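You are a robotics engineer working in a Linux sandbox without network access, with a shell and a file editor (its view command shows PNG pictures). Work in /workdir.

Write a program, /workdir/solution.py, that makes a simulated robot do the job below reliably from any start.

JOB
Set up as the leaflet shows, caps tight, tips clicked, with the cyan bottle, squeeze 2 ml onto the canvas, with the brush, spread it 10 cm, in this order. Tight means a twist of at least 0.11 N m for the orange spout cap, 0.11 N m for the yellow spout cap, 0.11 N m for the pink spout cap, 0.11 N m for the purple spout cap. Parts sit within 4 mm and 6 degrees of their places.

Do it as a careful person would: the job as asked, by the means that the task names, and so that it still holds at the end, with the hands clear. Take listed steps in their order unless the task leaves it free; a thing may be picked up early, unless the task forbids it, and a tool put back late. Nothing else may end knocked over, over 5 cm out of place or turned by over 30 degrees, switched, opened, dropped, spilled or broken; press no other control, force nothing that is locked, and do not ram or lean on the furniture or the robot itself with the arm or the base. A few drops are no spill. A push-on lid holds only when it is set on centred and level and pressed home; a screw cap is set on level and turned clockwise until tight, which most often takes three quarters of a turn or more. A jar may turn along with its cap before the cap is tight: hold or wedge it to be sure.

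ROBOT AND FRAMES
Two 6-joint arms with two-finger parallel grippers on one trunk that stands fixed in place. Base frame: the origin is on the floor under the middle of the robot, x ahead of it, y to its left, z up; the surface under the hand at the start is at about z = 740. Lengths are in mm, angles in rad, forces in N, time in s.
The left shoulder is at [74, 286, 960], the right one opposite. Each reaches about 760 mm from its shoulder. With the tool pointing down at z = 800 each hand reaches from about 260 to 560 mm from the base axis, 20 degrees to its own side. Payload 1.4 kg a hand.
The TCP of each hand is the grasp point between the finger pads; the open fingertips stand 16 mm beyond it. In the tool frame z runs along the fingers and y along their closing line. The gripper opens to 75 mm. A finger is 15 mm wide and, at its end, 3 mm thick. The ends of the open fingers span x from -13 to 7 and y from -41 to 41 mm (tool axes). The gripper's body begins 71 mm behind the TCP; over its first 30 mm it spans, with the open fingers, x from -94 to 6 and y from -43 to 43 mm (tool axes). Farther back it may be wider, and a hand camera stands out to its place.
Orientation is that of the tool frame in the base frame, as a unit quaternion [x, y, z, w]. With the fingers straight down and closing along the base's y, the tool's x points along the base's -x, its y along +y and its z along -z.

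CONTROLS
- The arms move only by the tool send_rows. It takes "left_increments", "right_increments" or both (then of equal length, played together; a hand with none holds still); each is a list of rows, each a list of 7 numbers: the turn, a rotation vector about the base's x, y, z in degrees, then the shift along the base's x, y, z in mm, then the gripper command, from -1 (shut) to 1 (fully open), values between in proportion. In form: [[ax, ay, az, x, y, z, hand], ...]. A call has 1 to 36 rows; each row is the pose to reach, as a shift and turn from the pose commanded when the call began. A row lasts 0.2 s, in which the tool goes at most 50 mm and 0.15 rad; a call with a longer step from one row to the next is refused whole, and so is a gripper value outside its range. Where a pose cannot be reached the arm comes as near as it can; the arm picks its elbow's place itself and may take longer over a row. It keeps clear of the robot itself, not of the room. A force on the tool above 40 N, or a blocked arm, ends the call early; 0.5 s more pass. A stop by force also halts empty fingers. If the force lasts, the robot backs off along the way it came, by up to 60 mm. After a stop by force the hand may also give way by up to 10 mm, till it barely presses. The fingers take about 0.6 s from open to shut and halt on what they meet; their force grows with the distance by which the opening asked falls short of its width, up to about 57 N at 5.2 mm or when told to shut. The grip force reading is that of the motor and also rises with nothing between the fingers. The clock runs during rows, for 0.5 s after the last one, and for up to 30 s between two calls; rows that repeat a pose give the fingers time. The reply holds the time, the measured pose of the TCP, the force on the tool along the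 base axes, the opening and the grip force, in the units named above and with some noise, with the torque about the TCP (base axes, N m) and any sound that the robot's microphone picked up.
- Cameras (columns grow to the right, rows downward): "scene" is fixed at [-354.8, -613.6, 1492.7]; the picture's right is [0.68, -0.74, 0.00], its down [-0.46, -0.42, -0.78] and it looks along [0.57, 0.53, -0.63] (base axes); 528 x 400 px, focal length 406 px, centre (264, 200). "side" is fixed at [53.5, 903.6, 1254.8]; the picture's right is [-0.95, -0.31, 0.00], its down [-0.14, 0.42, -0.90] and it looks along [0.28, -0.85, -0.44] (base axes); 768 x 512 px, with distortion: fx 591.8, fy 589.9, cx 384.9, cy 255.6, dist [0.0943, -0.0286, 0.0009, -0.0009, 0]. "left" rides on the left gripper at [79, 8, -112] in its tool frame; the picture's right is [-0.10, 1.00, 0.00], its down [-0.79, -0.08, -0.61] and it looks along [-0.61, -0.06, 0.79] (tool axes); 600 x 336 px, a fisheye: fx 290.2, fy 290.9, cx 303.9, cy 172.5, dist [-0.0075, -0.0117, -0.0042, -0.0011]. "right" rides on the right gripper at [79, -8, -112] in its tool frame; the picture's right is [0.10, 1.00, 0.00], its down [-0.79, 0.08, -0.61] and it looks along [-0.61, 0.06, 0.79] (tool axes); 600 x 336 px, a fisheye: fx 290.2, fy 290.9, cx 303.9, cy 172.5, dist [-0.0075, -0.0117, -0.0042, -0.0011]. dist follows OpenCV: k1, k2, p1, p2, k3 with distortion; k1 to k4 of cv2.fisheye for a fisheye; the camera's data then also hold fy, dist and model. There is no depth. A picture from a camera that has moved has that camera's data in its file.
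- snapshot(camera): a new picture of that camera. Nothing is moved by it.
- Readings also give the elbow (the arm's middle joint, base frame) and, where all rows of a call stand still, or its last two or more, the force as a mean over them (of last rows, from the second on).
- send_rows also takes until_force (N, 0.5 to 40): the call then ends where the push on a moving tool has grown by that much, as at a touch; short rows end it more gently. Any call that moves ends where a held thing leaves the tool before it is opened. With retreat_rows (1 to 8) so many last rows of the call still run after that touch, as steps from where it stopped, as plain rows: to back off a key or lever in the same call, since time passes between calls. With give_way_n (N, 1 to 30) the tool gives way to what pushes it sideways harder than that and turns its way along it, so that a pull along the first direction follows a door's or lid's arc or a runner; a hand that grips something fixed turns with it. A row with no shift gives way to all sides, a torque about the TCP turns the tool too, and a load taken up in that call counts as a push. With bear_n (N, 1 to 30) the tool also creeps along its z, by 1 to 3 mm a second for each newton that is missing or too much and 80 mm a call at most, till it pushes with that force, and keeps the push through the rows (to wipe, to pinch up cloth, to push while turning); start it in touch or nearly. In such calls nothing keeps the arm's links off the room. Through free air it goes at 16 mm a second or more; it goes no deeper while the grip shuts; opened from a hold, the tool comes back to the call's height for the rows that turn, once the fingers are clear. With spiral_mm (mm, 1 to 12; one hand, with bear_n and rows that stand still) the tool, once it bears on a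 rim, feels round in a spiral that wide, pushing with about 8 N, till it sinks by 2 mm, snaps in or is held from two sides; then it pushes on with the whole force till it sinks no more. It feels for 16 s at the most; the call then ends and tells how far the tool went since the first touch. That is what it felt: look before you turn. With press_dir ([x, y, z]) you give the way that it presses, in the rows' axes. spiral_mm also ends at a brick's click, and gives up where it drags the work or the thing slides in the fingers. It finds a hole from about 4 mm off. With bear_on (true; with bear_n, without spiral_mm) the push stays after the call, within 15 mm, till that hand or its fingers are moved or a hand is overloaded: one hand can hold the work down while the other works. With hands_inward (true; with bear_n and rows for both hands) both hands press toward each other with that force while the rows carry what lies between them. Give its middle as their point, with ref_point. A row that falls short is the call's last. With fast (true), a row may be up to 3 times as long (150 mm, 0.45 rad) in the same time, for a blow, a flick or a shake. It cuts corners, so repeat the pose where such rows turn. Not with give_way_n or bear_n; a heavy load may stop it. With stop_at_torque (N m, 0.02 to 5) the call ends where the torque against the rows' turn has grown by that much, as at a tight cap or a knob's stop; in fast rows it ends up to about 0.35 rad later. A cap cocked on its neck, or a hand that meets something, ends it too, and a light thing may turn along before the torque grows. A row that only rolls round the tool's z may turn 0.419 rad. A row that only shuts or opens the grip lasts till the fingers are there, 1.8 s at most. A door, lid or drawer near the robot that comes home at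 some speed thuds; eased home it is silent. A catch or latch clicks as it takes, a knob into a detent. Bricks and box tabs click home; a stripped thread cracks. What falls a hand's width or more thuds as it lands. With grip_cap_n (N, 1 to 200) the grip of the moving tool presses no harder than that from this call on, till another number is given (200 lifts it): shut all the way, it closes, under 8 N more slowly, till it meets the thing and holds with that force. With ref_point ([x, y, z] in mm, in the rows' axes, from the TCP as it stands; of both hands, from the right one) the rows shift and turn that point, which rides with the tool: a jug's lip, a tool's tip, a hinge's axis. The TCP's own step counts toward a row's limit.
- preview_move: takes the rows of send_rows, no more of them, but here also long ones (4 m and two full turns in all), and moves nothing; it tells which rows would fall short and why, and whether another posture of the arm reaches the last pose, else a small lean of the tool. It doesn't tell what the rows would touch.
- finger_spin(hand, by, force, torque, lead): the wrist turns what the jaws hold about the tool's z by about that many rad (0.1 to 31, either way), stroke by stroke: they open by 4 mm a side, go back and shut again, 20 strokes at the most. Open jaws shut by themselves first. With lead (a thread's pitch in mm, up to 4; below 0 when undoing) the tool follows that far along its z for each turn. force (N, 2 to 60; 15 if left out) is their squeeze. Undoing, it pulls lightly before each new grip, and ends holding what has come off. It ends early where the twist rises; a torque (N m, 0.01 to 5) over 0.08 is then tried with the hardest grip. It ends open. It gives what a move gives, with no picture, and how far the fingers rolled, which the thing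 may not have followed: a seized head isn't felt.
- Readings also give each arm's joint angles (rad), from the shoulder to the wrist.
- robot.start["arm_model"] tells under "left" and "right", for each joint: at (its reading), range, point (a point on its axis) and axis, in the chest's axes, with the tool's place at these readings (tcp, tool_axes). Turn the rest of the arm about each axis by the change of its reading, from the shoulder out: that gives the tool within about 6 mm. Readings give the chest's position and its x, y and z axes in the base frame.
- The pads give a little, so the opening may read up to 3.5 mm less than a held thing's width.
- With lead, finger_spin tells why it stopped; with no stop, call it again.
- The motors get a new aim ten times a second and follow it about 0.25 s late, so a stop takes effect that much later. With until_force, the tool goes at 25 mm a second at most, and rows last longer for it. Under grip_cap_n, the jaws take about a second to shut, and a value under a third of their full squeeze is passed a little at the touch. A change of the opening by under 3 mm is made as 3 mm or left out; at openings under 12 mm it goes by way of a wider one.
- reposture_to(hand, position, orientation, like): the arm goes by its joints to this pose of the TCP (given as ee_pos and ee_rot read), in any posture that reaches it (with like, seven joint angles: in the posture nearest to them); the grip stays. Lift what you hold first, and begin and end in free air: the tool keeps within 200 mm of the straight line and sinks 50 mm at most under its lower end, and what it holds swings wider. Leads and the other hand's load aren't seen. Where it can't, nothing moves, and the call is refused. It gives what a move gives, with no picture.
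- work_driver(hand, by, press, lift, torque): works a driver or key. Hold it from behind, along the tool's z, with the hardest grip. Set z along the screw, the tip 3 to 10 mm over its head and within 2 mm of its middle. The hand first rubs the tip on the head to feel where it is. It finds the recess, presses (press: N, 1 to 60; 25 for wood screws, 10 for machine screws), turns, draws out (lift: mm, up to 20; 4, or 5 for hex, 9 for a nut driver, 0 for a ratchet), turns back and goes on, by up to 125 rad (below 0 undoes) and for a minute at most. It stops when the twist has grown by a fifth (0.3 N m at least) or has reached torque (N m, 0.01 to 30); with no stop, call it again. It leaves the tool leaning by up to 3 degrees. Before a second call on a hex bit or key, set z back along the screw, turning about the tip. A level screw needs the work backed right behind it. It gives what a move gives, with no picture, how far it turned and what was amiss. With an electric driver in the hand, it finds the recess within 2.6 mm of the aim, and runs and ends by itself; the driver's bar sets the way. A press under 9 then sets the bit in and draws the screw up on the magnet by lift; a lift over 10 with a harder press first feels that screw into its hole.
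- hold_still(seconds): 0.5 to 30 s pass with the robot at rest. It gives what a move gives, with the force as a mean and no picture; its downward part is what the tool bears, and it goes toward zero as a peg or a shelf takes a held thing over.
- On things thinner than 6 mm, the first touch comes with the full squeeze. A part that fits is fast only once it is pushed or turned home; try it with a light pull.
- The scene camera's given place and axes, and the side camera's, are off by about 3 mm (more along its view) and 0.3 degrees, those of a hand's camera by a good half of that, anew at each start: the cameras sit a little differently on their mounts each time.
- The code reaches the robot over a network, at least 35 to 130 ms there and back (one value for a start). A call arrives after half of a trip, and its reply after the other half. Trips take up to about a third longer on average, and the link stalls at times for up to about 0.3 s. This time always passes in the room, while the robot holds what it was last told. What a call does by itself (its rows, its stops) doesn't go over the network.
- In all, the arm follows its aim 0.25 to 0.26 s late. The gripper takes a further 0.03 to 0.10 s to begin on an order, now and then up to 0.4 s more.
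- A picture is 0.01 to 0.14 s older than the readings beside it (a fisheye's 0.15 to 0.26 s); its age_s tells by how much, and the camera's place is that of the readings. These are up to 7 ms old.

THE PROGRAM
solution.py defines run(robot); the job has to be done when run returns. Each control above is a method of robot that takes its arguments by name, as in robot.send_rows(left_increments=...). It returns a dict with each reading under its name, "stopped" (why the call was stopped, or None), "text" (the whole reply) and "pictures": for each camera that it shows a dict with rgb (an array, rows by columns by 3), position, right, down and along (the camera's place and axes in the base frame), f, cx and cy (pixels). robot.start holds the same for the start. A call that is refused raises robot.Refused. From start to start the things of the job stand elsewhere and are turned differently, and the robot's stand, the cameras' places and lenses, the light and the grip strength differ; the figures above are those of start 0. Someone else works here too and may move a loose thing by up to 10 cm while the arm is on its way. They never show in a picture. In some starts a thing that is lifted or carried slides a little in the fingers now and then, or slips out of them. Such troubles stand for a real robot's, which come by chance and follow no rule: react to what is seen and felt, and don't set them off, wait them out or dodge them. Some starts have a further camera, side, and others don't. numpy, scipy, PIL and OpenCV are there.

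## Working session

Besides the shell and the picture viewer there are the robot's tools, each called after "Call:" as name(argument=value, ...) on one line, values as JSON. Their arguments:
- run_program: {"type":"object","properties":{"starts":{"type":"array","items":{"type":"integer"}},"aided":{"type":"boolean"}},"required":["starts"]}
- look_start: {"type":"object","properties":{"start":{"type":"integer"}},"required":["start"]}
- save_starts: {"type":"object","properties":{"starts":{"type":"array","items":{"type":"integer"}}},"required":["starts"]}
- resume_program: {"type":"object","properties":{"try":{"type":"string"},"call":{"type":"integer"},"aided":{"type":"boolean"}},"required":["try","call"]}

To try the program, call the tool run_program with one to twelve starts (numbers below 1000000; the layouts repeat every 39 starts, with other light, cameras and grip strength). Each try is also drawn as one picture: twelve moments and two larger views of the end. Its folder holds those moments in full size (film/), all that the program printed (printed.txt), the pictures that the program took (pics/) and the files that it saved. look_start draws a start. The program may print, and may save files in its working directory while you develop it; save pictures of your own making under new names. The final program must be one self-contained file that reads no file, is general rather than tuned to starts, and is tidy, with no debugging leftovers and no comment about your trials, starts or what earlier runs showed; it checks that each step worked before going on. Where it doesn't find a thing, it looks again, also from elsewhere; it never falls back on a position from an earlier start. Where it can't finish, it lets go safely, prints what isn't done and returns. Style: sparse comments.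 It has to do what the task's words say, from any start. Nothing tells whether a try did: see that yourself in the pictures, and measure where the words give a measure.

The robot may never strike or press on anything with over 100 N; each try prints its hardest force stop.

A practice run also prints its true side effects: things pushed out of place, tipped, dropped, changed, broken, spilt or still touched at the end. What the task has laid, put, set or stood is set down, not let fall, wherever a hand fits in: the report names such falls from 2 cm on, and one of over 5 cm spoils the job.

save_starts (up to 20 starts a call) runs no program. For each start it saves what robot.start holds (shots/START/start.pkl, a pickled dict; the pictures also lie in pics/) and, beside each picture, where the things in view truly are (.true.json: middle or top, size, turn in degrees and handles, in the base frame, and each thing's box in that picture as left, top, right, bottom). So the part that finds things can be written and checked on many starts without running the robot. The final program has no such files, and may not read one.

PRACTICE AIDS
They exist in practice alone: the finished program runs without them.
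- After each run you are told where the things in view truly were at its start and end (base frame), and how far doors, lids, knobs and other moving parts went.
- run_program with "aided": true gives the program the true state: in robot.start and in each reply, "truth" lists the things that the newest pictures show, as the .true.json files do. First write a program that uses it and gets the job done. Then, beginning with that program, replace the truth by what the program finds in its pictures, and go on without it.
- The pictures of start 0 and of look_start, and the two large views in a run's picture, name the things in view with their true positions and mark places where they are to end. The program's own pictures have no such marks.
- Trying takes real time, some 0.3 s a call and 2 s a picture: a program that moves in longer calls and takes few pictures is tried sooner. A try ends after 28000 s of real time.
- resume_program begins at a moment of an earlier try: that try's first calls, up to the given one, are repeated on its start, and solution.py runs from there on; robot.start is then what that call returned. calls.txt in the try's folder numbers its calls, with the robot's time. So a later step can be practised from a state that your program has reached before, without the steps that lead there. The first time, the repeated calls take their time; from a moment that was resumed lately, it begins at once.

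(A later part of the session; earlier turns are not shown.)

```bash
cd /workdir/w/src; cat e_world.py
```

```text
# ---------------------------------------------------------------- what is known of the room

PARKED = {"left": np.array([0.35, 0.0, 1.6, 1.25, 0.0, 0.0]), "right": np.array([-0.15, 0.0, 1.6, 1.25, 0.0, 0.0])}
SURVEY = {"left": [(290, 90, 960, -35, -5), (290, 240, 960, -20, -8), (280, 380, 960, 10, -8), (420, 250, 960, -60, 25),
                   (380, 160, 940, -10, 15)],
          "right": [(290, -90, 975, 35, -3), (280, -270, 975, 20, -5), (270, -400, 975, -10, -5), (440, -320, 975, 0, 12),
                    (430, -230, 975, 65, 25), (400, -160, 975, 10, 15)]}


def postures():
    """Many tool poses from the arm's foot, from which to choose one to look from."""
    q = np.random.default_rng(2).uniform((-1.3, -0.6, 0.6, -0.6, -1.1, -1.6), (1.3, 1.3, 2.4, 1.45, 1.1, 1.6), (150000, 6))
    tools = links(q[joint_room(q) > 0.06])[-1]
    return tools[(tools[:, 0, 3] > 130) & (np.abs(tools[:, 2, 3] - 50) < 150) & (tools[:, 2, 2] < -0.3)]


POSTURES = postures()


def crowding(clearance):
    return np.where(clearance > 0, (7 / (np.abs(clearance) + 1.5)) ** 2, np.inf)


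class World:
    """The arms, the things, and the ways of looking at them and of moving among them."""

    def __init__(self, robot):
        self.robot, self.calibration = robot, Calibration()
        self.arms = [Arm(robot, self.calibration, side) for side in FEET]
        self.tray = Thing("tray", "tray")
        self.tray.put(self.calibration.tray())
        self.canvas, self.brush = Thing("canvas", "canvas", "marble"), Thing("brush", "brush", "orange")
        self.cyan, self.cup = Thing("cyan bottle", "squeeze bottle", "teal"), Thing("drip cup", "cup", "hollow")
        self.risers = [Thing("riser", "riser", "sky") for _ in FRAMES]
        self.bottles, self.caps, self.tips = ([Thing(f"{colour} {kind}", kind, colour) for colour in COLOURS]
                                              for kind in ("bottle", "cap", "tip"))
        self.things = [self.canvas, self.brush, *self.risers, self.cyan, *self.bottles, self.cup, *self.caps, *self.tips]
        self.fixtures = [self.tray]
        self.plate = Thing("base plate", "room", pieces=[block((-90, 172), (-445, 445), (790, 862))])
        self.plate.put(np.eye(4))
        self.room = [self.plate]
        self.white, self.deepest = {}, 155.0

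    def other(self, arm):
        return self.arms[arm is self.arms[0]]

    def solids(self, *without):
        return [thing for thing in self.fixtures + self.things if thing.local is not None
                and not any(thing is left or thing.rides_on(left) for left in without)]

    def standing(self, *without):
        """What may hide a thing in a picture."""
        return ([thing for thing in self.solids(*without) if thing in self.fixtures or not thing.lost]
                + [arm.fingers() for arm in self.arms])

    def on_table(self, place):
        x, y = apply(inverse(self.tray.pose), place)[0, :2]
        return -215 < x < 340 and abs(y) < 700 and not (-80 < x < 175 and abs(y) < 170)

    # Looking

    def look(self, arm):
        """Takes a picture and learns from the tray in it where the camera is."""
        picture = self.robot.snapshot(camera=arm.side)["pictures"][arm.side]
        arm.q = solve_joints(inverse(FEET[arm.side]) @ View.stated_pose(picture) @ inverse(MOUNTS[arm.side]))
        view = View(picture, *self.calibration.expect(arm.side, arm.q, arm.drift))
        view.arm, view.q, view.drift = arm, arm.q, arm.drift
        view.clear &= 1 - view.silhouette(finger_hulls(arm.gap), 3, self.calibration.mount(arm.side))
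        centres, radii = (rows[2 * len(FINGER_BALLS):] for rows in self.other(arm).balls(self.other(arm).q, 0, False))
        for pixel, size in zip(view.project(centres), radii / norm(centres - view.eye) * view.focal[0]):
            cv2.circle(view.clear, tuple(map(int, pixel)), int(1.1 * size) + 2, 0, -1)
        view.white = self.white.get(arm.side, view.white)
        view.placed = self.place_view(view)
        if view.placed:
            arm.trim = self.calibration.trim(arm.side, arm.q, arm.drift, view.pose)
            if arm.side not in self.white and view.balance(apply(self.tray.pose, BARE_TABLE)):
                self.white[arm.side] = view.white
        else:
            view.pose = arm.pose @ self.calibration.mount(arm.side)
            view.doubt = spread(0.7, 0.15)
        DEV.viewed(self, view)  # dev
        return view

    def place_view(self, view):
        """Fits a view to the tray, which may have slid; tells whether that worked."""
        calibration, tray, state = self.calibration, self.tray.pose, (view.arm.side, view.q, view.drift)
        hidden = view.silhouette([hull for thing in self.solids() + [self.other(view.arm).fingers()]
                                  if thing is not self.tray and norm(thing.pose[:2, 3] - view.eye[:2]) < 700 for hull in thing.hulls()], 2)
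        saved = calibration.covariance.copy()
        best = None
        for slide in (0, 4, 50):
            calibration.loosen_tray(slide, slide / 5)
            view.pose, view.doubt = calibration.expect(*state)
            vague = view.doubt.diagonal()[:3].max() > 3 ** 2 or view.doubt.diagonal()[3:].max() > (0.7 * DEG) ** 2
            start = None
            if view.doubt.diagonal()[:3].max() > 12 ** 2 or view.doubt.diagonal()[3:].max() > (1.2 * DEG) ** 2:
                start = nudged(view.pose, search(lambda x: tray_match(view, tray, nudged(view.pose, x), hidden), view.doubt))
            fit = fit_camera(view, tray, start, hidden, (8, 5, 3, 2) if vague else (5, 3, 2))
            if fit is None:
                break
            step = difference(fit[0], view.pose)
            surprise = step @ np.linalg.solve(view.doubt, step)
            DEV.note("tray", slide, fit[3], surprise, step * (1, 1, 1, 57.3, 57.3, 57.3))  # dev
            if fit[3] > (0.7 if slide > 10 else 0.55) and surprise < 25:
                best = fit
                break
        if best is None:
            calibration.covariance = saved
            view.pose, view.doubt = calibration.expect(*state)
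            return False
        view.doubt = np.linalg.inv(np.linalg.inv(view.doubt) + best[1]) + spread(0.15, 0.03)
        view.pose = calibration.learn(*state, *best[:3])
        self.tray.put(calibration.tray())
        return True

    def seek(self, thing, views, within=np.inf):
        """Searches the views for a thing, near its last place if asked; tells whether it was found."""
        others = self.standing(thing)

        def allowed(place):
            return (self.on_table(place) and (thing.local is None or norm(place - thing.pose[:3, 3]) < within)
                    and all(other.distance(place[None] + (0, 0, 8))[0] > 4 for other in others))

        found = find(thing, views, thing.level, others, allowed)
        DEV.note("seek", thing.name, found and (round(float(found[0]), 2), found[1][:3, 3]))  # dev
        if found is None or found[0] < thing.convincing:
            return False
        thing.put(found[1])
        thing.doubt, thing.lost = found[2], False
        return True

    def refit(self, thing, view, slide=4.0, wide=False):
        """Measures a standing thing anew. Gives None if it is out of sight, else whether it is there."""
        others = self.standing(thing)
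        doubt = resting(thing, slide)
        pose, doubt = track(thing, doubt, [view], others) if wide else fit_thing(thing, thing.pose, doubt, [view], others)
        score, count = likeness(thing, pose, [view], others)
        DEV.note("refit", thing.name, score, count, difference(pose, thing.pose) * (1, 1, 1, 57.3, 57.3, 57.3), np.sqrt(doubt.diagonal()[:2]))  # dev
        if count < 10:
            return None
        if score < thing.convincing:
            return False
        thing.put(pose, thing.carrier)
        thing.doubt, thing.lost = doubt, False
        return True

    def gauge(self, doubts, views):
        """Measures things together with the cameras; each has its own doubt against what carries it."""
        things = list(doubts)
        owners = things + [view.arm for view in views]
        poses = [thing.pose for thing in things] + [view.pose for view in views]
        chain = np.eye(6 * len(owners)).reshape(len(owners), 6, -1)
        for i, thing in enumerate(things):
            if thing.carrier in owners:
                j = owners.index(thing.carrier)
                chain[i] += lever(poses[i][:3, 3] - poses[j][:3, 3]) @ chain[j]
                if j >= len(things):
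                    poses[i] = poses[j] @ inverse(self.calibration.mount(thing.carrier.side)) @ thing.local
        chain = chain.reshape(6 * len(owners), -1)
        doubt = chain @ block_diag(*doubts.values(), *(view.doubt for view in views)) @ chain.T
        found, covariance = adjust(things, poses[:len(things)], doubt, views, self.standing())
        for i, owner in enumerate(owners): DEV.note("   gauge", getattr(owner, "name", None) or owner.side, difference(found[i], poses[i]) * D6, np.sqrt(covariance.diagonal()[6 * i:6 * i + 6]) * D6)  # dev
        for view, pose in zip(views, found[len(things):]):
            view.pose, view.arm.trim = pose, self.calibration.trim(view.arm.side, view.q, view.drift, pose)
        for thing, pose in zip(things, found):
            thing.put(pose, thing.carrier)
        for view in views: DEV.draw(self, view, "gauge", things)  # dev

    def look_both(self, arm):
        """A view from the other hand and one from this one, both placed against the tray as it is now."""
        first, tray = self.look(self.other(arm)), self.tray.pose
        second = self.look(arm)
        if first.placed:
            first.pose = self.tray.pose @ inverse(tray) @ first.pose
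        return [first, second]

    def review(self, view):
        """Checks the loose things in a view and follows those that have been moved."""
        for thing in self.things:
            if thing.carrier is None and not thing.lost and norm(thing.pose[:3, 3] - view.eye) < 480:
                score, count = likeness(thing, thing.pose, [view], self.standing(thing))
                if count >= 16 and score < 0.6 * thing.convincing and self.refit(thing, view) is False:
                    thing.lost = True
        for thing in self.things:
            if thing.lost:
                self.seek(thing, [view], 140)

    def viewpoints(self, arm, middle, without, floor, across=False, margin=0.0):
        """Joint angles from which the hand's camera has a free sight of a place, the best first.

        It looks from above, or else across the other camera's line of sight. With a margin, that much around
        the place must be clear of the other hand and of its load.
        """
        partner, mount = self.other(arm), self.calibration.mount(arm.side)
        tools = np.vstack([arm.target[None], self.calibration.foot(arm.side) @ POSTURES])
        x, y, z = apply(inverse(tools @ mount), middle)[:, 0].T
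        good = (np.abs(x) < 0.8 * z) & (y > -0.42 * z) & (y * z < 0.6 * x ** 2 - 0.25 * z ** 2) & (z > 170)
        good &= tools[:, 2, 3] > floor
        q, eyes, aside = arm.motors(tools[good]), (tools[good] @ mount)[:, :3, 3], (x / z)[good]
        reach = norm(eyes - middle)
        rays = (middle - eyes) / reach[:, None]
        way = joint_way(q, arm.goal)
        cost = reach / 100 + np.abs(aside) + way / 400 + (way > 5) + 0.25 * (q[:, 4:] ** 2).sum(1)
        if across:
            sight = middle - (partner.pose @ self.calibration.mount(partner.side))[:3, 3]
            cost += 2.5 / (norm(np.cross(rays, sight / norm(sight))) + 0.01) + 4 * (rays[:, 2] + 0.5) ** 2
        else:
            cost += 4 * (1 + rays[:, 2])
        centres, radii = partner.balls(partner.q, partner.gap, margin > 0)
        along = (centres - middle) @ rays.T
        gaps = np.sqrt(np.maximum(norm(centres - middle)[:, None] ** 2 - np.minimum(along, 0) ** 2, 0)) - radii[:, None]
        cost += np.interp(gaps.min(0), (-3, 4 + margin, 12 + margin), (6, 1, 0))
        best = np.argsort(np.where(joint_room(q) > 0.03, cost, np.inf))[:400]
        q, eyes, cost = q[best], eyes[best], cost[best]
        rays, reach = rays[best], reach[best]  # dev
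        for other in self.solids(*self.arms, *without):
            for piece in other.pieces:
                cost += 5 * pierces(piece, apply(inverse(other.pose), middle)[0], apply(inverse(other.pose), eyes), 4.0, False)
        roomy = self.clearance(arm, q, 30, partner=across or partner.held is not None) > 20 if len(q) else []
        DEV.note("   viewpoints", arm.side, across, len(q), np.sum(roomy), np.sort(cost[roomy])[:3], rays[roomy][cost[roomy].argmin()] if np.any(roomy) else "", reach[roomy][cost[roomy].argmin()] if np.any(roomy) else "")  # dev
        return q[roomy][np.argsort(cost[roomy])]

    def nearest(self, place):
        return min(self.arms, key=lambda arm: norm(FEET[arm.side][:3, 3] - place))

    def look_at(self, place, without=(), floor=TABLE + 185):
        """Looks at a place from above with a free hand, the nearer if it can; gives None if neither can."""
        for arm in self.nearest(place), self.other(self.nearest(place)):
            for choice in self.viewpoints(arm, place, without, floor)[:1] if arm.held is None else ():
                self.travel(arm, choice, 10)
                view = self.look(arm)
                self.review(view)
                return view
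        return None

    def inspect(self, thing, slide=4.0):
        """Looks at a thing from above and measures it; tells whether it is there."""
        view = self.look_at(apply(thing.pose, thing.middle)[0], (thing,), thing.level + 185)
        there = None if view is None else self.refit(thing, view, slide)
        thing.lost = thing.lost if there is None else not there
        return not thing.lost

    def hunt(self, thing, looks=30):
        """Looks for a lost thing, first around its last place and then all over the table."""
        places = apply(self.tray.pose, grid(np.arange(-170, 300, 90), np.arange(-630, 631, 90), [TABLE]))
        last = self.tray.pose[:3, 3] + (0, -250, TABLE) if thing.local is None else thing.pose[:3, 3]
        places = np.vstack([last, places[np.argsort(norm(places - last))]])
        for _ in range(looks):
            if len(places) == 0:
                break
            view = self.look_at(places[0] + (0, 0, 10), (thing,), TABLE + 210)
            places = places[1:]
            if view is not None:
                if (not thing.lost or self.seek(thing, [view])) and self.inspect(thing):
                    self.furnish()
                    return True
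                hidden = view.silhouette([hull for other in self.standing(thing, self.tray) for hull in other.hulls()], 4)
                seen = view.sees(places) & (view.sample(hidden, view.project(places), False) == 0) if len(places) else []
                places = places[~(seen & (norm(places - view.eye) < 340))] if len(places) else places
        return False

    def locate(self, thing, accuracy=2.0):
        """Makes sure of a loose thing's place, and looks for others that have gone missing."""
        for other in self.things:
            if other.lost and other.local is not None and other is not thing and not self.hunt(other, 4):
                other.local = None
        if not thing.lost and thing.doubt[:2, :2].trace() > accuracy ** 2:
            self.inspect(thing)
        if thing.lost and not self.hunt(thing):
            raise Failed(f"the {thing.name} was not found")

    def watch(self, worker, middle, without, across=True, margin=0.0):
        """Brings the free hand's camera to where it sees what the working hand does at a place."""
        arm = self.other(worker)
        for choice in self.viewpoints(arm, middle, without, TABLE + 130, across, margin)[:60:20]:
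            corners = self.route(arm, choice, arm.gap)[1] if joint_way(arm.goal, choice) > 5 else ()
            if corners is not None:
                if len(corners):
                    self.go(arm, corners, 10)
                return True
        return False

    def survey(self):
        """Calibrates both hands on the tray and finds the things."""
        views = []
        for arm in self.arms:
            self.go(arm, PARKED[arm.side], 10, 0)
        for swing in 0, 15, -15:
            for arm in self.arms:
                if arm.side not in self.white:
                    for x, y, z, azimuth, tilt in SURVEY[arm.side]:
                        self.go(arm, arm.motors(hand_pose((x, y, z), (azimuth + swing) * DEG, (tilt + abs(swing) / 2) * DEG)))
                        views.append(self.look(arm))
                    self.go(arm, PARKED[arm.side], rest=0)
        if len(self.white) < 2:
            raise Failed("the tray was not found")
        for view in views:
            view.white, view.cache = self.white[view.arm.side], {}
            view.placed = view.placed or self.place_view(view)
        for view in views:
            view.pose, view.doubt = self.calibration.expect(view.arm.side, view.q, view.drift)
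            fit = fit_camera(view, self.tray.pose)
            if fit is not None and fit[3] > 0.55:
                view.pose = fit[0]
        for thing in self.things:
            self.seek(thing, views)
        self.furnish()
        DEV.surveyed(self, views)  # dev

    def furnish(self):
        """Adds the canvas's stand, the wall and the room that the leaflet may take."""
        tray = self.tray.pose
        self.deepest = max([apply(inverse(tray), thing.pose[:3, 3])[0, 0] for thing in self.things if not thing.lost] + [self.deepest])
        wedges = [Piece([(x + dx, y, TABLE + z) for y in ys for dx, z in ((0, 0), (125, 280), (300, 0), (300, 280))])
                  for x, ys in ((183, (-190, 300)), (self.deepest + 35, (-360, -190)))]
        behind = Thing("leaflet", "room", pieces=wedges + [block((-300, 500), (-800, -720), (TABLE, 1400))])
        behind.put(tray)
        self.room = [self.plate, behind]
        if not self.canvas.lost and len(self.fixtures) == 1:
            stand = Thing("stand", "stand")
            stand.put(self.canvas.pose @ shift(0, 0, -50))
            self.fixtures = [self.tray, stand]

    # Moving

    def clearance(self, arm, q, gap, without=(), load=True, partner=True):
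        """The least distance between the arm and the room, for each set of joint angles."""
        centres, radii = arm.balls(q, gap, load)
        above = centres[..., 2] - radii - TABLE
        # The fingertips may go right down to the table.
        above[..., :8] += 12
        least = above.min(-1)
        low, high = centres.min((0, 1)) - 90, centres.max((0, 1)) + 90
        for thing in self.solids(arm, *without) + self.room:
            middle = apply(thing.pose, thing.middle)[0]
            if norm(middle - np.clip(middle, low, high)) < thing.radius:
                least = np.minimum(least, (thing.distance(centres) - radii).min(-1))
        if partner:
            there, sizes = self.other(arm).balls(self.other(arm).q, self.other(arm).gap)
            apart = cdist(centres.reshape(-1, 3), there[18:]) - sizes[18:]
            least = np.minimum(least, (apart.min(1).reshape(centres.shape[:2]) - radii).min(-1) - 30)
        return least

    def route(self, arm, goal, gap):
        """A short and roomy way in joint space: its cost beyond that of the straight way, and its corners."""
        ends = np.array([arm.goal, goal])
        poses = self.calibration.tool(arm.side, ends)
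        upright = arm.held is not None and lean(poses @ arm.held.local).max() < 8 * DEG
        inward = (FEET[arm.side][:3, 3] - poses[:, :3, 3]) * (1, 1, 0)
        inward /= norm(inward)[:, None]
        rng = np.random.default_rng(1)
        lifts = grid((0, 35, 80, 130), (0, 35, 80, 130))
        plain = np.zeros((len(lifts), 2, 3))
        plain[..., 2] = lifts
        varied = rng.uniform(0, 120, (40, 2, 1)) * inward + rng.uniform((-25, -25, 20), (25, 25, 220), (40, 2, 3))
        best = np.inf, None
        for offsets in (plain, varied):
            vias = np.clip(arm.motors(shift(*np.moveaxis(offsets, -1, 0)) @ poses), JOINT_LOW + 0.02, JOINT_HIGH - 0.02)
            for pair in vias:
                corners = np.vstack([ends[0], pair, ends[1]])
                length = np.r_[0, np.cumsum(joint_way(corners[:-1], corners[1:]) + 1e-6)]
                if length[-1] / 100 > best[0]:
                    continue
                at = np.linspace(0, length[-1], 3 + int(length[-1] / 22))[1:-1]
                q = np.stack([np.interp(at, length, c) for c in corners.T], 1)
                allowance = np.clip(18 - 0.3 * np.minimum(at, length[-1] - at), 0, None)
                cost = length[-1] / 100 + 3 * crowding(self.clearance(arm, q, gap) - 10 + allowance).max()
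                if upright:
                    cost += (lean(self.calibration.tool(arm.side, q) @ arm.held.local).max() / (14 * DEG)) ** 4
                if cost < best[0]:
                    best = cost, corners[1:]
            if best[0] < joint_way(*ends) / 100 + 4:
                break
        return best[0] - joint_way(*ends) / 100, best[1]

    def travel(self, arm, goal, opening=None, insist=True, rest=1):
        """Takes an arm to joint angles. With `insist`, the other arm is parked if it is in the way."""
        if joint_way(arm.goal, goal) < 5:
            return
        other, gap = self.other(arm), max(arm.gap, opening or 0)
        insist = insist and other.held is None and joint_way(other.goal, PARKED[other.side]) > 20
        crowded = insist and self.clearance(arm, goal[None], gap, [self.tray, *self.things])[0] < 25
        cost, corners = (np.inf, None) if crowded else self.route(arm, goal, gap)
        if insist and cost > 6:
            self.travel(other, PARKED[other.side], insist=False, rest=0)
            cost, corners = self.route(arm, goal, gap)
        if corners is None:
            raise Failed("no free way for the arm")
        self.go(arm, corners, opening, rest)

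    def go(self, arm, corners, opening=None, rest=1):
        arm.trim = np.zeros(6)
        if not arm.follow(corners, 40.0 if arm.held is None else 30.0, opening=opening, rest=rest):
            raise Failed("the arm was stopped on its way")
```

```bash
cd /workdir/w/src; cat f_hands.py
```

```text
# ---------------------------------------------------------------- picking up and setting down

# Width between the fingers, height of their lowest corner, squeeze, weight.
GRIPS = {"riser": (35.5, 46.0, 25.0, 0.1), "bottle": (23.6, 97.0, 30.0, 1.0), "cap": (32.0, 2.5, 30.0, 0.0),
         "tip": (13.0, 8.0, 200.0, 0.0), "cup": (47.5, 42.0, 6.0, 0.1), "squeeze bottle": (45.0, 52.0, 2.0, 1.0),
         "canvas": (18.0, 0.0, 200.0, 1.0), "brush": (20.0, 1.5, 200.0, 0.2)}
TILTS = np.array([-16, -8, 0, 8, 16, 24, 31, 37, 42, 46, 50, 55, 60, 66, 72]) * DEG
RISE = 32.0
CANT = 5 * DEG


def holds_of(thing, tilts=TILTS):
    """Tool poses in a thing's frame, one for each tilt."""
    height = GRIPS[thing.kind][1] + 5.5 * (np.abs(np.sin(tilts)) + np.cos(tilts))
    return hand_pose(np.outer(height, (0, 0, 1)), 0.0, tilts) @ shift(0, 0, -11)


def spins_of(thing):
    return turn("z", np.arange(thing.fold) * 2 * np.pi / thing.fold)


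def clear_of(thing, tool, share=1.0):
    """Where the open hand comes from and goes back to: above the thing, or behind it if it is taken from the side."""
    if thing.kind in ("squeeze bottle", "canvas"):
        return tool @ shift(0, 0, -48 * share)
    return shift(0, 0, RISE * share) @ tool


def canted(angle):
    """Tips a riser onto its front left foot, or with a negative angle onto the right one."""
    angle = np.asarray(angle, float)[..., None]
    corner = np.where(angle < 0, (22.3, -22.3, 0), (22.3, 22.3, 0))
    return swung(np.eye(4), corner, np.cross((0, 0, 1), corner) * np.abs(angle) / norm(corner)[..., None])


class Site:
    """Where a thing is to go: a pose on a carrier, entered from above by some depth."""

    def __init__(self, carrier, local, depth=0.0, keyed=False):
        self.carrier, self.local, self.depth, self.keyed = carrier, local, depth, keyed

    @property
    def pose(self):
        return self.local if self.carrier is None else self.carrier.pose @ self.local


class Hands(World):
    """Takes things from place to place."""

    # Planning

    def rate_way(self, arm, tools, gap, without, load=False):
        """The cost of going through tool poses; their first axis runs along the way."""
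        q = arm.motors(tools)
        room = joint_room(q).min(0)
        good, cost = room > 0.0, np.full(room.shape, np.inf)
        if good.any():
            clearance = self.clearance(arm, q[:, good].reshape(-1, 6), gap, without, load, False)
            cost[good] = (crowding(clearance.reshape(len(q), -1).min(0) - 1) + (0.12 / (room[good] + 0.02)) ** 2
                          + 0.25 * (q[0, good, 4:] ** 2).sum(-1))
        return cost

    def rate(self, arm, thing, site, holds):
        """The cost of working on a thing at a site, for each hold and each spin of the thing."""
        poses = site.pose @ spins_of(thing)
        tools = poses @ holds[:, None]
        way = [tools, clear_of(thing, tools, 0.7), shift(0, 0, RISE + site.depth) @ tools]
        if thing.kind == "riser" and site.depth:
            way.append(shift(0, 0, 12) @ poses @ canted(CANT) @ holds[:, None])
        return self.rate_way(arm, np.array(way), GRIPS[thing.kind][0] + 14, (thing,)) + (np.pi - lean(tools)) ** 2

    def spots(self, thing, count):
        """Free places on the table that both arms can reach."""
        places = apply(self.tray.pose, grid(np.arange(-170, 130, 30), np.arange(-390, 391, 30), [TABLE]))
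        free = np.min([other.distance(places + (0, 0, height)) for other in self.solids(thing) + self.room for height in (8, 50)], 0)
        reach = np.max([norm(places[:, :2] - foot[:2, 3]) for foot in FEET.values()], 0)
        cost = crowding((free - 28) / 3) + (reach / 480) ** 6
        chosen = []
        while len(chosen) < count and np.isfinite(cost.min()):
            chosen.append(places[cost.argmin()])
            cost[norm(places - chosen[-1]) < 55] = np.inf
        return chosen

    def leg(self, thing, start, end):
        """The best way for one arm to take a thing from site to site: (cost, arm, hold)."""
        holds, best = holds_of(thing), (np.inf, None, None)
        for arm in self.arms:
            there = self.rate(arm, thing, end, holds).min(1)
            if there.min() < best[0]:
                cost = self.rate(arm, thing, start, holds) + there[:, None]
                tilt, spin = np.unravel_index(cost.argmin(), cost.shape)
                if cost.min() < best[0]:
                    best = cost.min(), arm, spins_of(thing)[spin] @ holds[tilt]
        return best

    def plan(self, thing, site):
        """The next move of a thing toward its site, straight or by way of a stop: (cost, arm, hold, site)."""
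        start = Site(None, thing.pose)
        best = *self.leg(thing, start, site), site
        for place in self.spots(thing, 5) if best[0] > 10 else ():
            for angle in (0, 30, 60) if thing.fold == 4 else (0,):
                stop = Site(None, shift(*place) @ turn("z", angle * DEG))
                cost, arm, hold = self.leg(thing, start, stop)
                if cost + 6 < best[0]:
                    cost += 6 + self.leg(thing, stop, site)[0]
                    best = (cost, arm, hold, stop) if cost < best[0] else best
        DEV.note("plan", thing.name, best[0], best[1] and best[1].side, "direct" if best[3] is site else best[3].pose[:2, 3], best[1] and 180 - lean(best[2]) / DEG)  # dev
        if best[1] is None:
            raise Failed(f"the {thing.name} cannot be reached")
        return best

    # Measuring

    def in_hand(self, arm, slide, swing):
        """The doubt of a held thing, which can slide and swing between the pads."""
        axes = np.kron(np.eye(2), arm.pose[:3, :3]) @ lever(arm.held.local[:3, 3] - (0, 0, 11))
        return axes @ spread((slide, 0.7, slide), (0.3, swing, 0.3)) @ axes.T

    def stack(self, thing):
        """The doubts of a thing in the rack and of those under it, the lowest first."""
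        if thing is None or thing is self.tray:
            return {}
        own = spread((1.2, 1.2, 0.3), (0.1, 0.1, 0.01)) if thing.carrier is self.tray else spread(0.2, (0.2, 0.2, 0.01))
        return {**self.stack(thing.carrier), thing: own}

    def views_of(self, arm, watched):
        return self.look_both(arm) if watched else [self.look(arm)]

    def measure(self, arm, carrier, watched, slide=1.2, swing=0.5):
        """Measures how the held thing lies in the hand, which is as it was taken unless it has clearly slid."""
        thing, views = arm.held, self.views_of(arm, watched)
        thing.local = arm.grasp
        others, doubt = self.standing(), self.in_hand(arm, slide, swing)
        kept = fit_thing(thing, thing.pose, doubt, views, others)[0]
        pose, covariance = track(thing, self.in_hand(arm, 5.0, 7.0), views, others)
        step = difference(pose, thing.pose)
        surprise = step @ np.linalg.solve(doubt + covariance, step)
        gain = likeness(thing, pose, views, others)[0] - likeness(thing, kept, views, others)[0]
        DEV.note("  slid?", thing.name, surprise, gain, np.r_[arm.pose[:3, :3].T @ step[:3], arm.pose[:3, :3].T @ step[3:]] * D6, np.sqrt(covariance.diagonal()) * D6)  # dev
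        if surprise > 25 and gain > -0.01:
            thing.put(pose, arm)
            arm.grasp = thing.local
            DEV.note("SLID", thing.name)  # dev
        self.gauge({**self.stack(carrier), thing: doubt}, views)
        DEV.note("measured", thing.name, likeness(thing, thing.pose, views, self.standing()), thing.pose[:3, 3], "lean", lean(thing.pose) / DEG, DEV.true(thing))  # dev

    # Acting

    def pick(self, arm, thing, hold):
        width, _, squeeze, weight = GRIPS[thing.kind]
        if thing.fold > 1:
            spin = turn("z", np.arctan2(-hold[0, 1], hold[1, 1]))
            thing.local, hold = thing.local @ spin, inverse(spin) @ hold
            thing.home = None if thing.home is None else thing.home @ spin
        planned = thing.pose
        self.travel(arm, arm.motors(clear_of(thing, planned @ hold)), width + 14)
        view = self.look(arm)
        there = self.refit(thing, view, max(1.5, np.sqrt(thing.doubt[:2, :2].trace())))
        if there is False:
            there = self.refit(thing, view, 8.0, wide=True)
        DEV.draw(self, view, "pick", [thing])  # dev
        thing.lost = there is False
        step = difference(thing.pose, planned)
        self.review(view)
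        if there is False or norm(step[:3]) > 10 or abs(step[5]) > 12 * DEG:
            raise Failed(f"the {thing.name} has been moved")
        tool = thing.pose @ hold
        arm.settle(clear_of(thing, tool, 0.19))
        arm.glide(clear_of(thing, tool, -0.07), 4.0)
        miss = difference(tool, arm.pose)
        DEV.note("at grasp", miss[:3], DEV.true(thing), thing.pose[:3, 3])  # dev
        if norm(miss[:3]) < 7:
            arm.grip(0, squeeze)
        if abs(arm.gap - width + 1) > 4:
            arm.grip(width + 14)
            arm.glide(clear_of(thing, arm.target))
            thing.lost = True
            raise Failed(f"the fingers missed the {thing.name}")
        thing.home = thing.pose if thing.home is None else thing.home
        offset = (inverse(tool) @ arm.pose)[:3, 3]
        arm.take(thing, shift(-offset[0], 0, -offset[2]) @ inverse(hold))
        arm.glide(shift(0, 0, RISE) @ arm.target, force=(0, 0, weight))

    def bring(self, arm, site):
        """Carries the held thing above its site; gives the tool's pose as a function of the thing's place there."""
        thing = arm.held
        cost = self.rate(arm, thing, site, inverse(thing.local)[None])[0, :1 if site.keyed else None]
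        if np.isinf(cost.min()):
            raise Failed(f"the {thing.name} cannot be brought to its place")
        spin = spins_of(thing)[cost.argmin()]

        def tool(height, x=0.0, y=0.0, cant=0.0):
            return site.pose @ spin @ shift(x, y, height) @ canted(cant) @ inverse(thing.local)

        self.travel(arm, arm.motors(tool(site.depth + 24)))
        return tool

    def line_up(self, arm, site, watched, pose, tolerance):
        """Settles at a pose, which is a function of what has been measured, till the cameras agree."""
        for _ in range(4):
            arm.settle(pose())
            self.measure(arm, site.carrier, watched)
            DEV.note("lined up", difference(arm.pose, pose())[:3])  # dev
            if norm(difference(arm.pose, pose())[:2]) < tolerance:
                break

    def enter(self, arm, site, tool, watched, attempt):
        """Lowers a round thing lightly into the site, circling after a first attempt; tells whether it went in."""
        self.line_up(arm, site, watched, lambda: tool(site.depth + 6), 1.8)
        radius = (0, 1.8, 3.0, 4.0)[attempt % 4]
        row = np.arange(22 if radius else 12)
        height = np.interp(row, (1, 9), (site.depth + 5, max(site.depth - 12, -3)))
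        circle = np.interp(row, (5, 10, 16, 20), (0, 0.6, 1, 0)) * radius * np.exp(0.9j * row)
        arm.wiggle(arm.motors(tool(height, circle.real, circle.imag)), np.interp(row, (0, len(row) - 4, len(row)), (1.2, 1.3, 0.4)))
        DEV.note("entered", attempt, difference(arm.pose, tool(0))[:3])  # dev
        return difference(arm.pose, tool(0))[2] < max(site.depth - 7, site.depth / 2)

    def seat(self, arm, site, tool, watched, attempt):
        """Dips one foot of a riser into the frame, slides it into the corner, eases off each wall and rights it."""
        side = -1 if attempt % 2 and joint_room(arm.motors(tool(12, cant=-CANT))) > 0.02 else 1
        self.line_up(arm, site, watched, lambda: tool(site.depth + 5, -2.5, -2.5 * side, side * CANT), 2.5)
        keys = np.array([(0, 9, -2.5, -2.5, 1), (5, 1, -2.5, -2.5, 1), (10, 0, 3, 4.5, 1), (14, -0.5, -2.5, 4.5, 1), (17, -0.5, 2.5, 4.5, 1),
                         (21, -1, 2.5, -2, 0.8), (24, -1, 0.5, 1, 0.3), (28, -2, 0, 0, 0)])
        row = np.arange(29)
        height, x, y, cant = (np.interp(row, keys[:, 0], column) for column in keys.T[1:])
        arm.wiggle(arm.motors(tool(height, x, y * side, cant * side * CANT)), np.interp(row, (0, 25, 29), (1.2, 1.3, 0.4)))
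        DEV.note("entered", attempt, difference(arm.pose, tool(0))[:3])  # dev
        return difference(arm.pose, tool(0))[2] < site.depth / 2

    def click(self, arm, site, tool, watched, attempt):
        """Sets a push fit on and presses it home; tells whether it snapped."""
        x, y = [(0, 0), (0, 0), (-1.3, 0), (1.3, 0), (0, 1.3), (0, -1.3)][attempt % 6]
        self.line_up(arm, site, watched, lambda: tool(site.depth + 5, x, y), 1.3)
        arm.wiggle(arm.motors(tool(np.linspace(site.depth + 4, site.depth - 0.5, 8), x, y)), np.linspace(1.4, 0.5, 8))
        DEV.note("slipped on", attempt, difference(arm.pose, tool(0, x, y)) * D6)  # dev
        if norm(difference(arm.pose, tool(0, x, y))[:2]) > 2.2:
            return False
        for press in 14, 20:
            shares = np.array([0.04, 0.12, 0.25, 0.4, 0.55, 0.7, 0.85, 1, 1, 0.8, 0.6, 0.4, 0.2, 0])
            heights = np.interp(np.arange(len(shares)), (1, 7), (site.depth - 0.5, 0)) - press * shares / 8
            arm.play(arm.motors(tool(heights, x, y)), force=np.outer(press * shares, (0, 0, -1)), rest=1)
            miss = difference(arm.pose, tool(0, x, y))
            DEV.note("pressed", press, miss * D6)  # dev
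            if "snap" in arm.heard:
                return True
            if miss[2] < 3 or norm(miss[:2]) > 3.5:
                break
        self.measure(arm, site.carrier, watched)
        miss = difference(arm.held.pose, site.pose)
        return miss[2] < 2 and norm(miss[:2]) < 2.5

    def set_down(self, arm, site):
        thing = arm.held
        tool = self.bring(arm, site)
        watched = site.depth > 0 and self.watch(arm, site.pose[:3, 3] + (0, 0, site.depth + 18), (site.carrier,))
        self.measure(arm, site.carrier, watched)
        if site.depth:
            insert = {"riser": self.seat, "tip": self.click}.get(thing.kind, self.enter)
            DEV.trials(self, arm, site, tool, watched)  # dev
            for attempt in range(8):
                if insert(arm, site, tool, watched, attempt):
                    break
                arm.glide(tool(site.depth + 8))
            else:
                raise Failed(f"the {thing.name} does not go into its place")
        else:
            arm.settle(tool(6))
        arm.glide(tool(-3), 5.0, force=(0, 0, -1), rest=1)
        DEV.note("down", difference(arm.pose, tool(0)) * D6)  # dev
        self.calibration.loosen_tray(0.5, 0.1)
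        place = site.pose[:3, 3] if site.depth else (*thing.pose[:2, 3], site.pose[2, 3])
        arm.forget(shift(*place) @ turn("z", heading(thing.pose)), site.carrier)
        arm.grip(GRIPS[thing.kind][0] + 12)
        arm.glide(clear_of(thing, arm.target), force=np.zeros(3))
        if site.depth:
            self.confirm(thing, site, self.views_of(arm, watched))

    def confirm(self, thing, site, views):
        """Checks that a thing sits in its site; if not, notes where it is and fails."""
        self.gauge({**self.stack(site.carrier), thing: spread((1.5, 1.5, 2.5), (1.5, 1.5, 3 if thing.fold < 5 else 0.01))}, views)
        score, count = likeness(thing, thing.pose, views, self.standing())
        miss = difference(thing.pose, site.pose)
        DEV.note("PLACED", thing.name, score, count, miss[:3], lean(thing.pose) / DEG, DEV.true(thing))  # dev
        seated = norm(miss[:2]) < 3.5 and miss[2] < 3.2
        thing.put(shift(*thing.pose[:2, 3], site.pose[2, 3] + (0 if seated else miss[2])) @ turn("z", heading(thing.pose)), site.carrier)
        if count >= 10 and score < 0.7 * thing.convincing:
            thing.put(shift(*thing.pose[:2, 3], thing.level))
            thing.lost = True
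        if thing.lost or not seated:
            raise Failed(f"the {thing.name} does not sit in its place")

    def move(self, thing, site):
        for _ in range(3):
            self.locate(thing, 1.0 if thing.kind == "tip" else 2.0)
            _, arm, hold, end = self.plan(thing, site)
            self.pick(arm, thing, hold)
            self.set_down(arm, end)
            if end is site:
                return
        raise Failed(f"the {thing.name} cannot be brought to its place")

    # Recovering

    def put_away(self, arm):
        """Sets the held thing down where it came from, or else on a free spot."""
        thing = arm.held
        spots = [Site(None, shift(*place)) for place in self.spots(thing, 3) if thing.fold > 1]
        for site in [Site(None, thing.home, keyed=thing is self.cyan)] + spots:
            try:
                return self.set_down(arm, site)
            except Failed:
                if arm.held is None:
                    return

    def back_off(self, arm):
        """Takes the hand up, or else back, if it is close to anything."""
        if self.clearance(arm, arm.q[None], arm.gap)[0] < 12:
            if arm.held is None:
                arm.grip(arm.gap + 12)
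            poses = nudged(arm.pose, np.c_[np.outer((0, 0.5, 1), -30 * arm.pose[:3, 2]) + (0, 0, 40), np.zeros((3, 3))])
            reachable = poses[joint_room(arm.motors(poses)) > 0]
            if len(reachable):
                arm.glide(reachable[0], force=np.zeros(3))

    def recover(self):
        """Leaves both hands empty and clear of the things, as far as that can be done."""
        for arm in self.arms:
            try:
                self.back_off(arm)
                if arm.held is not None:
                    self.put_away(arm)
            except Failed:
                pass

    def insist(self, step, *arguments):
        """Repeats a step that went wrong, after getting the hands free."""
        for remaining in reversed(range(5)):
            try:
                return step(*arguments)
            except Failed as trouble:
                DEV.note("TROUBLE", trouble)  # dev
                self.recover()
                if not remaining or any(arm.held for arm in self.arms):
                    raise
```

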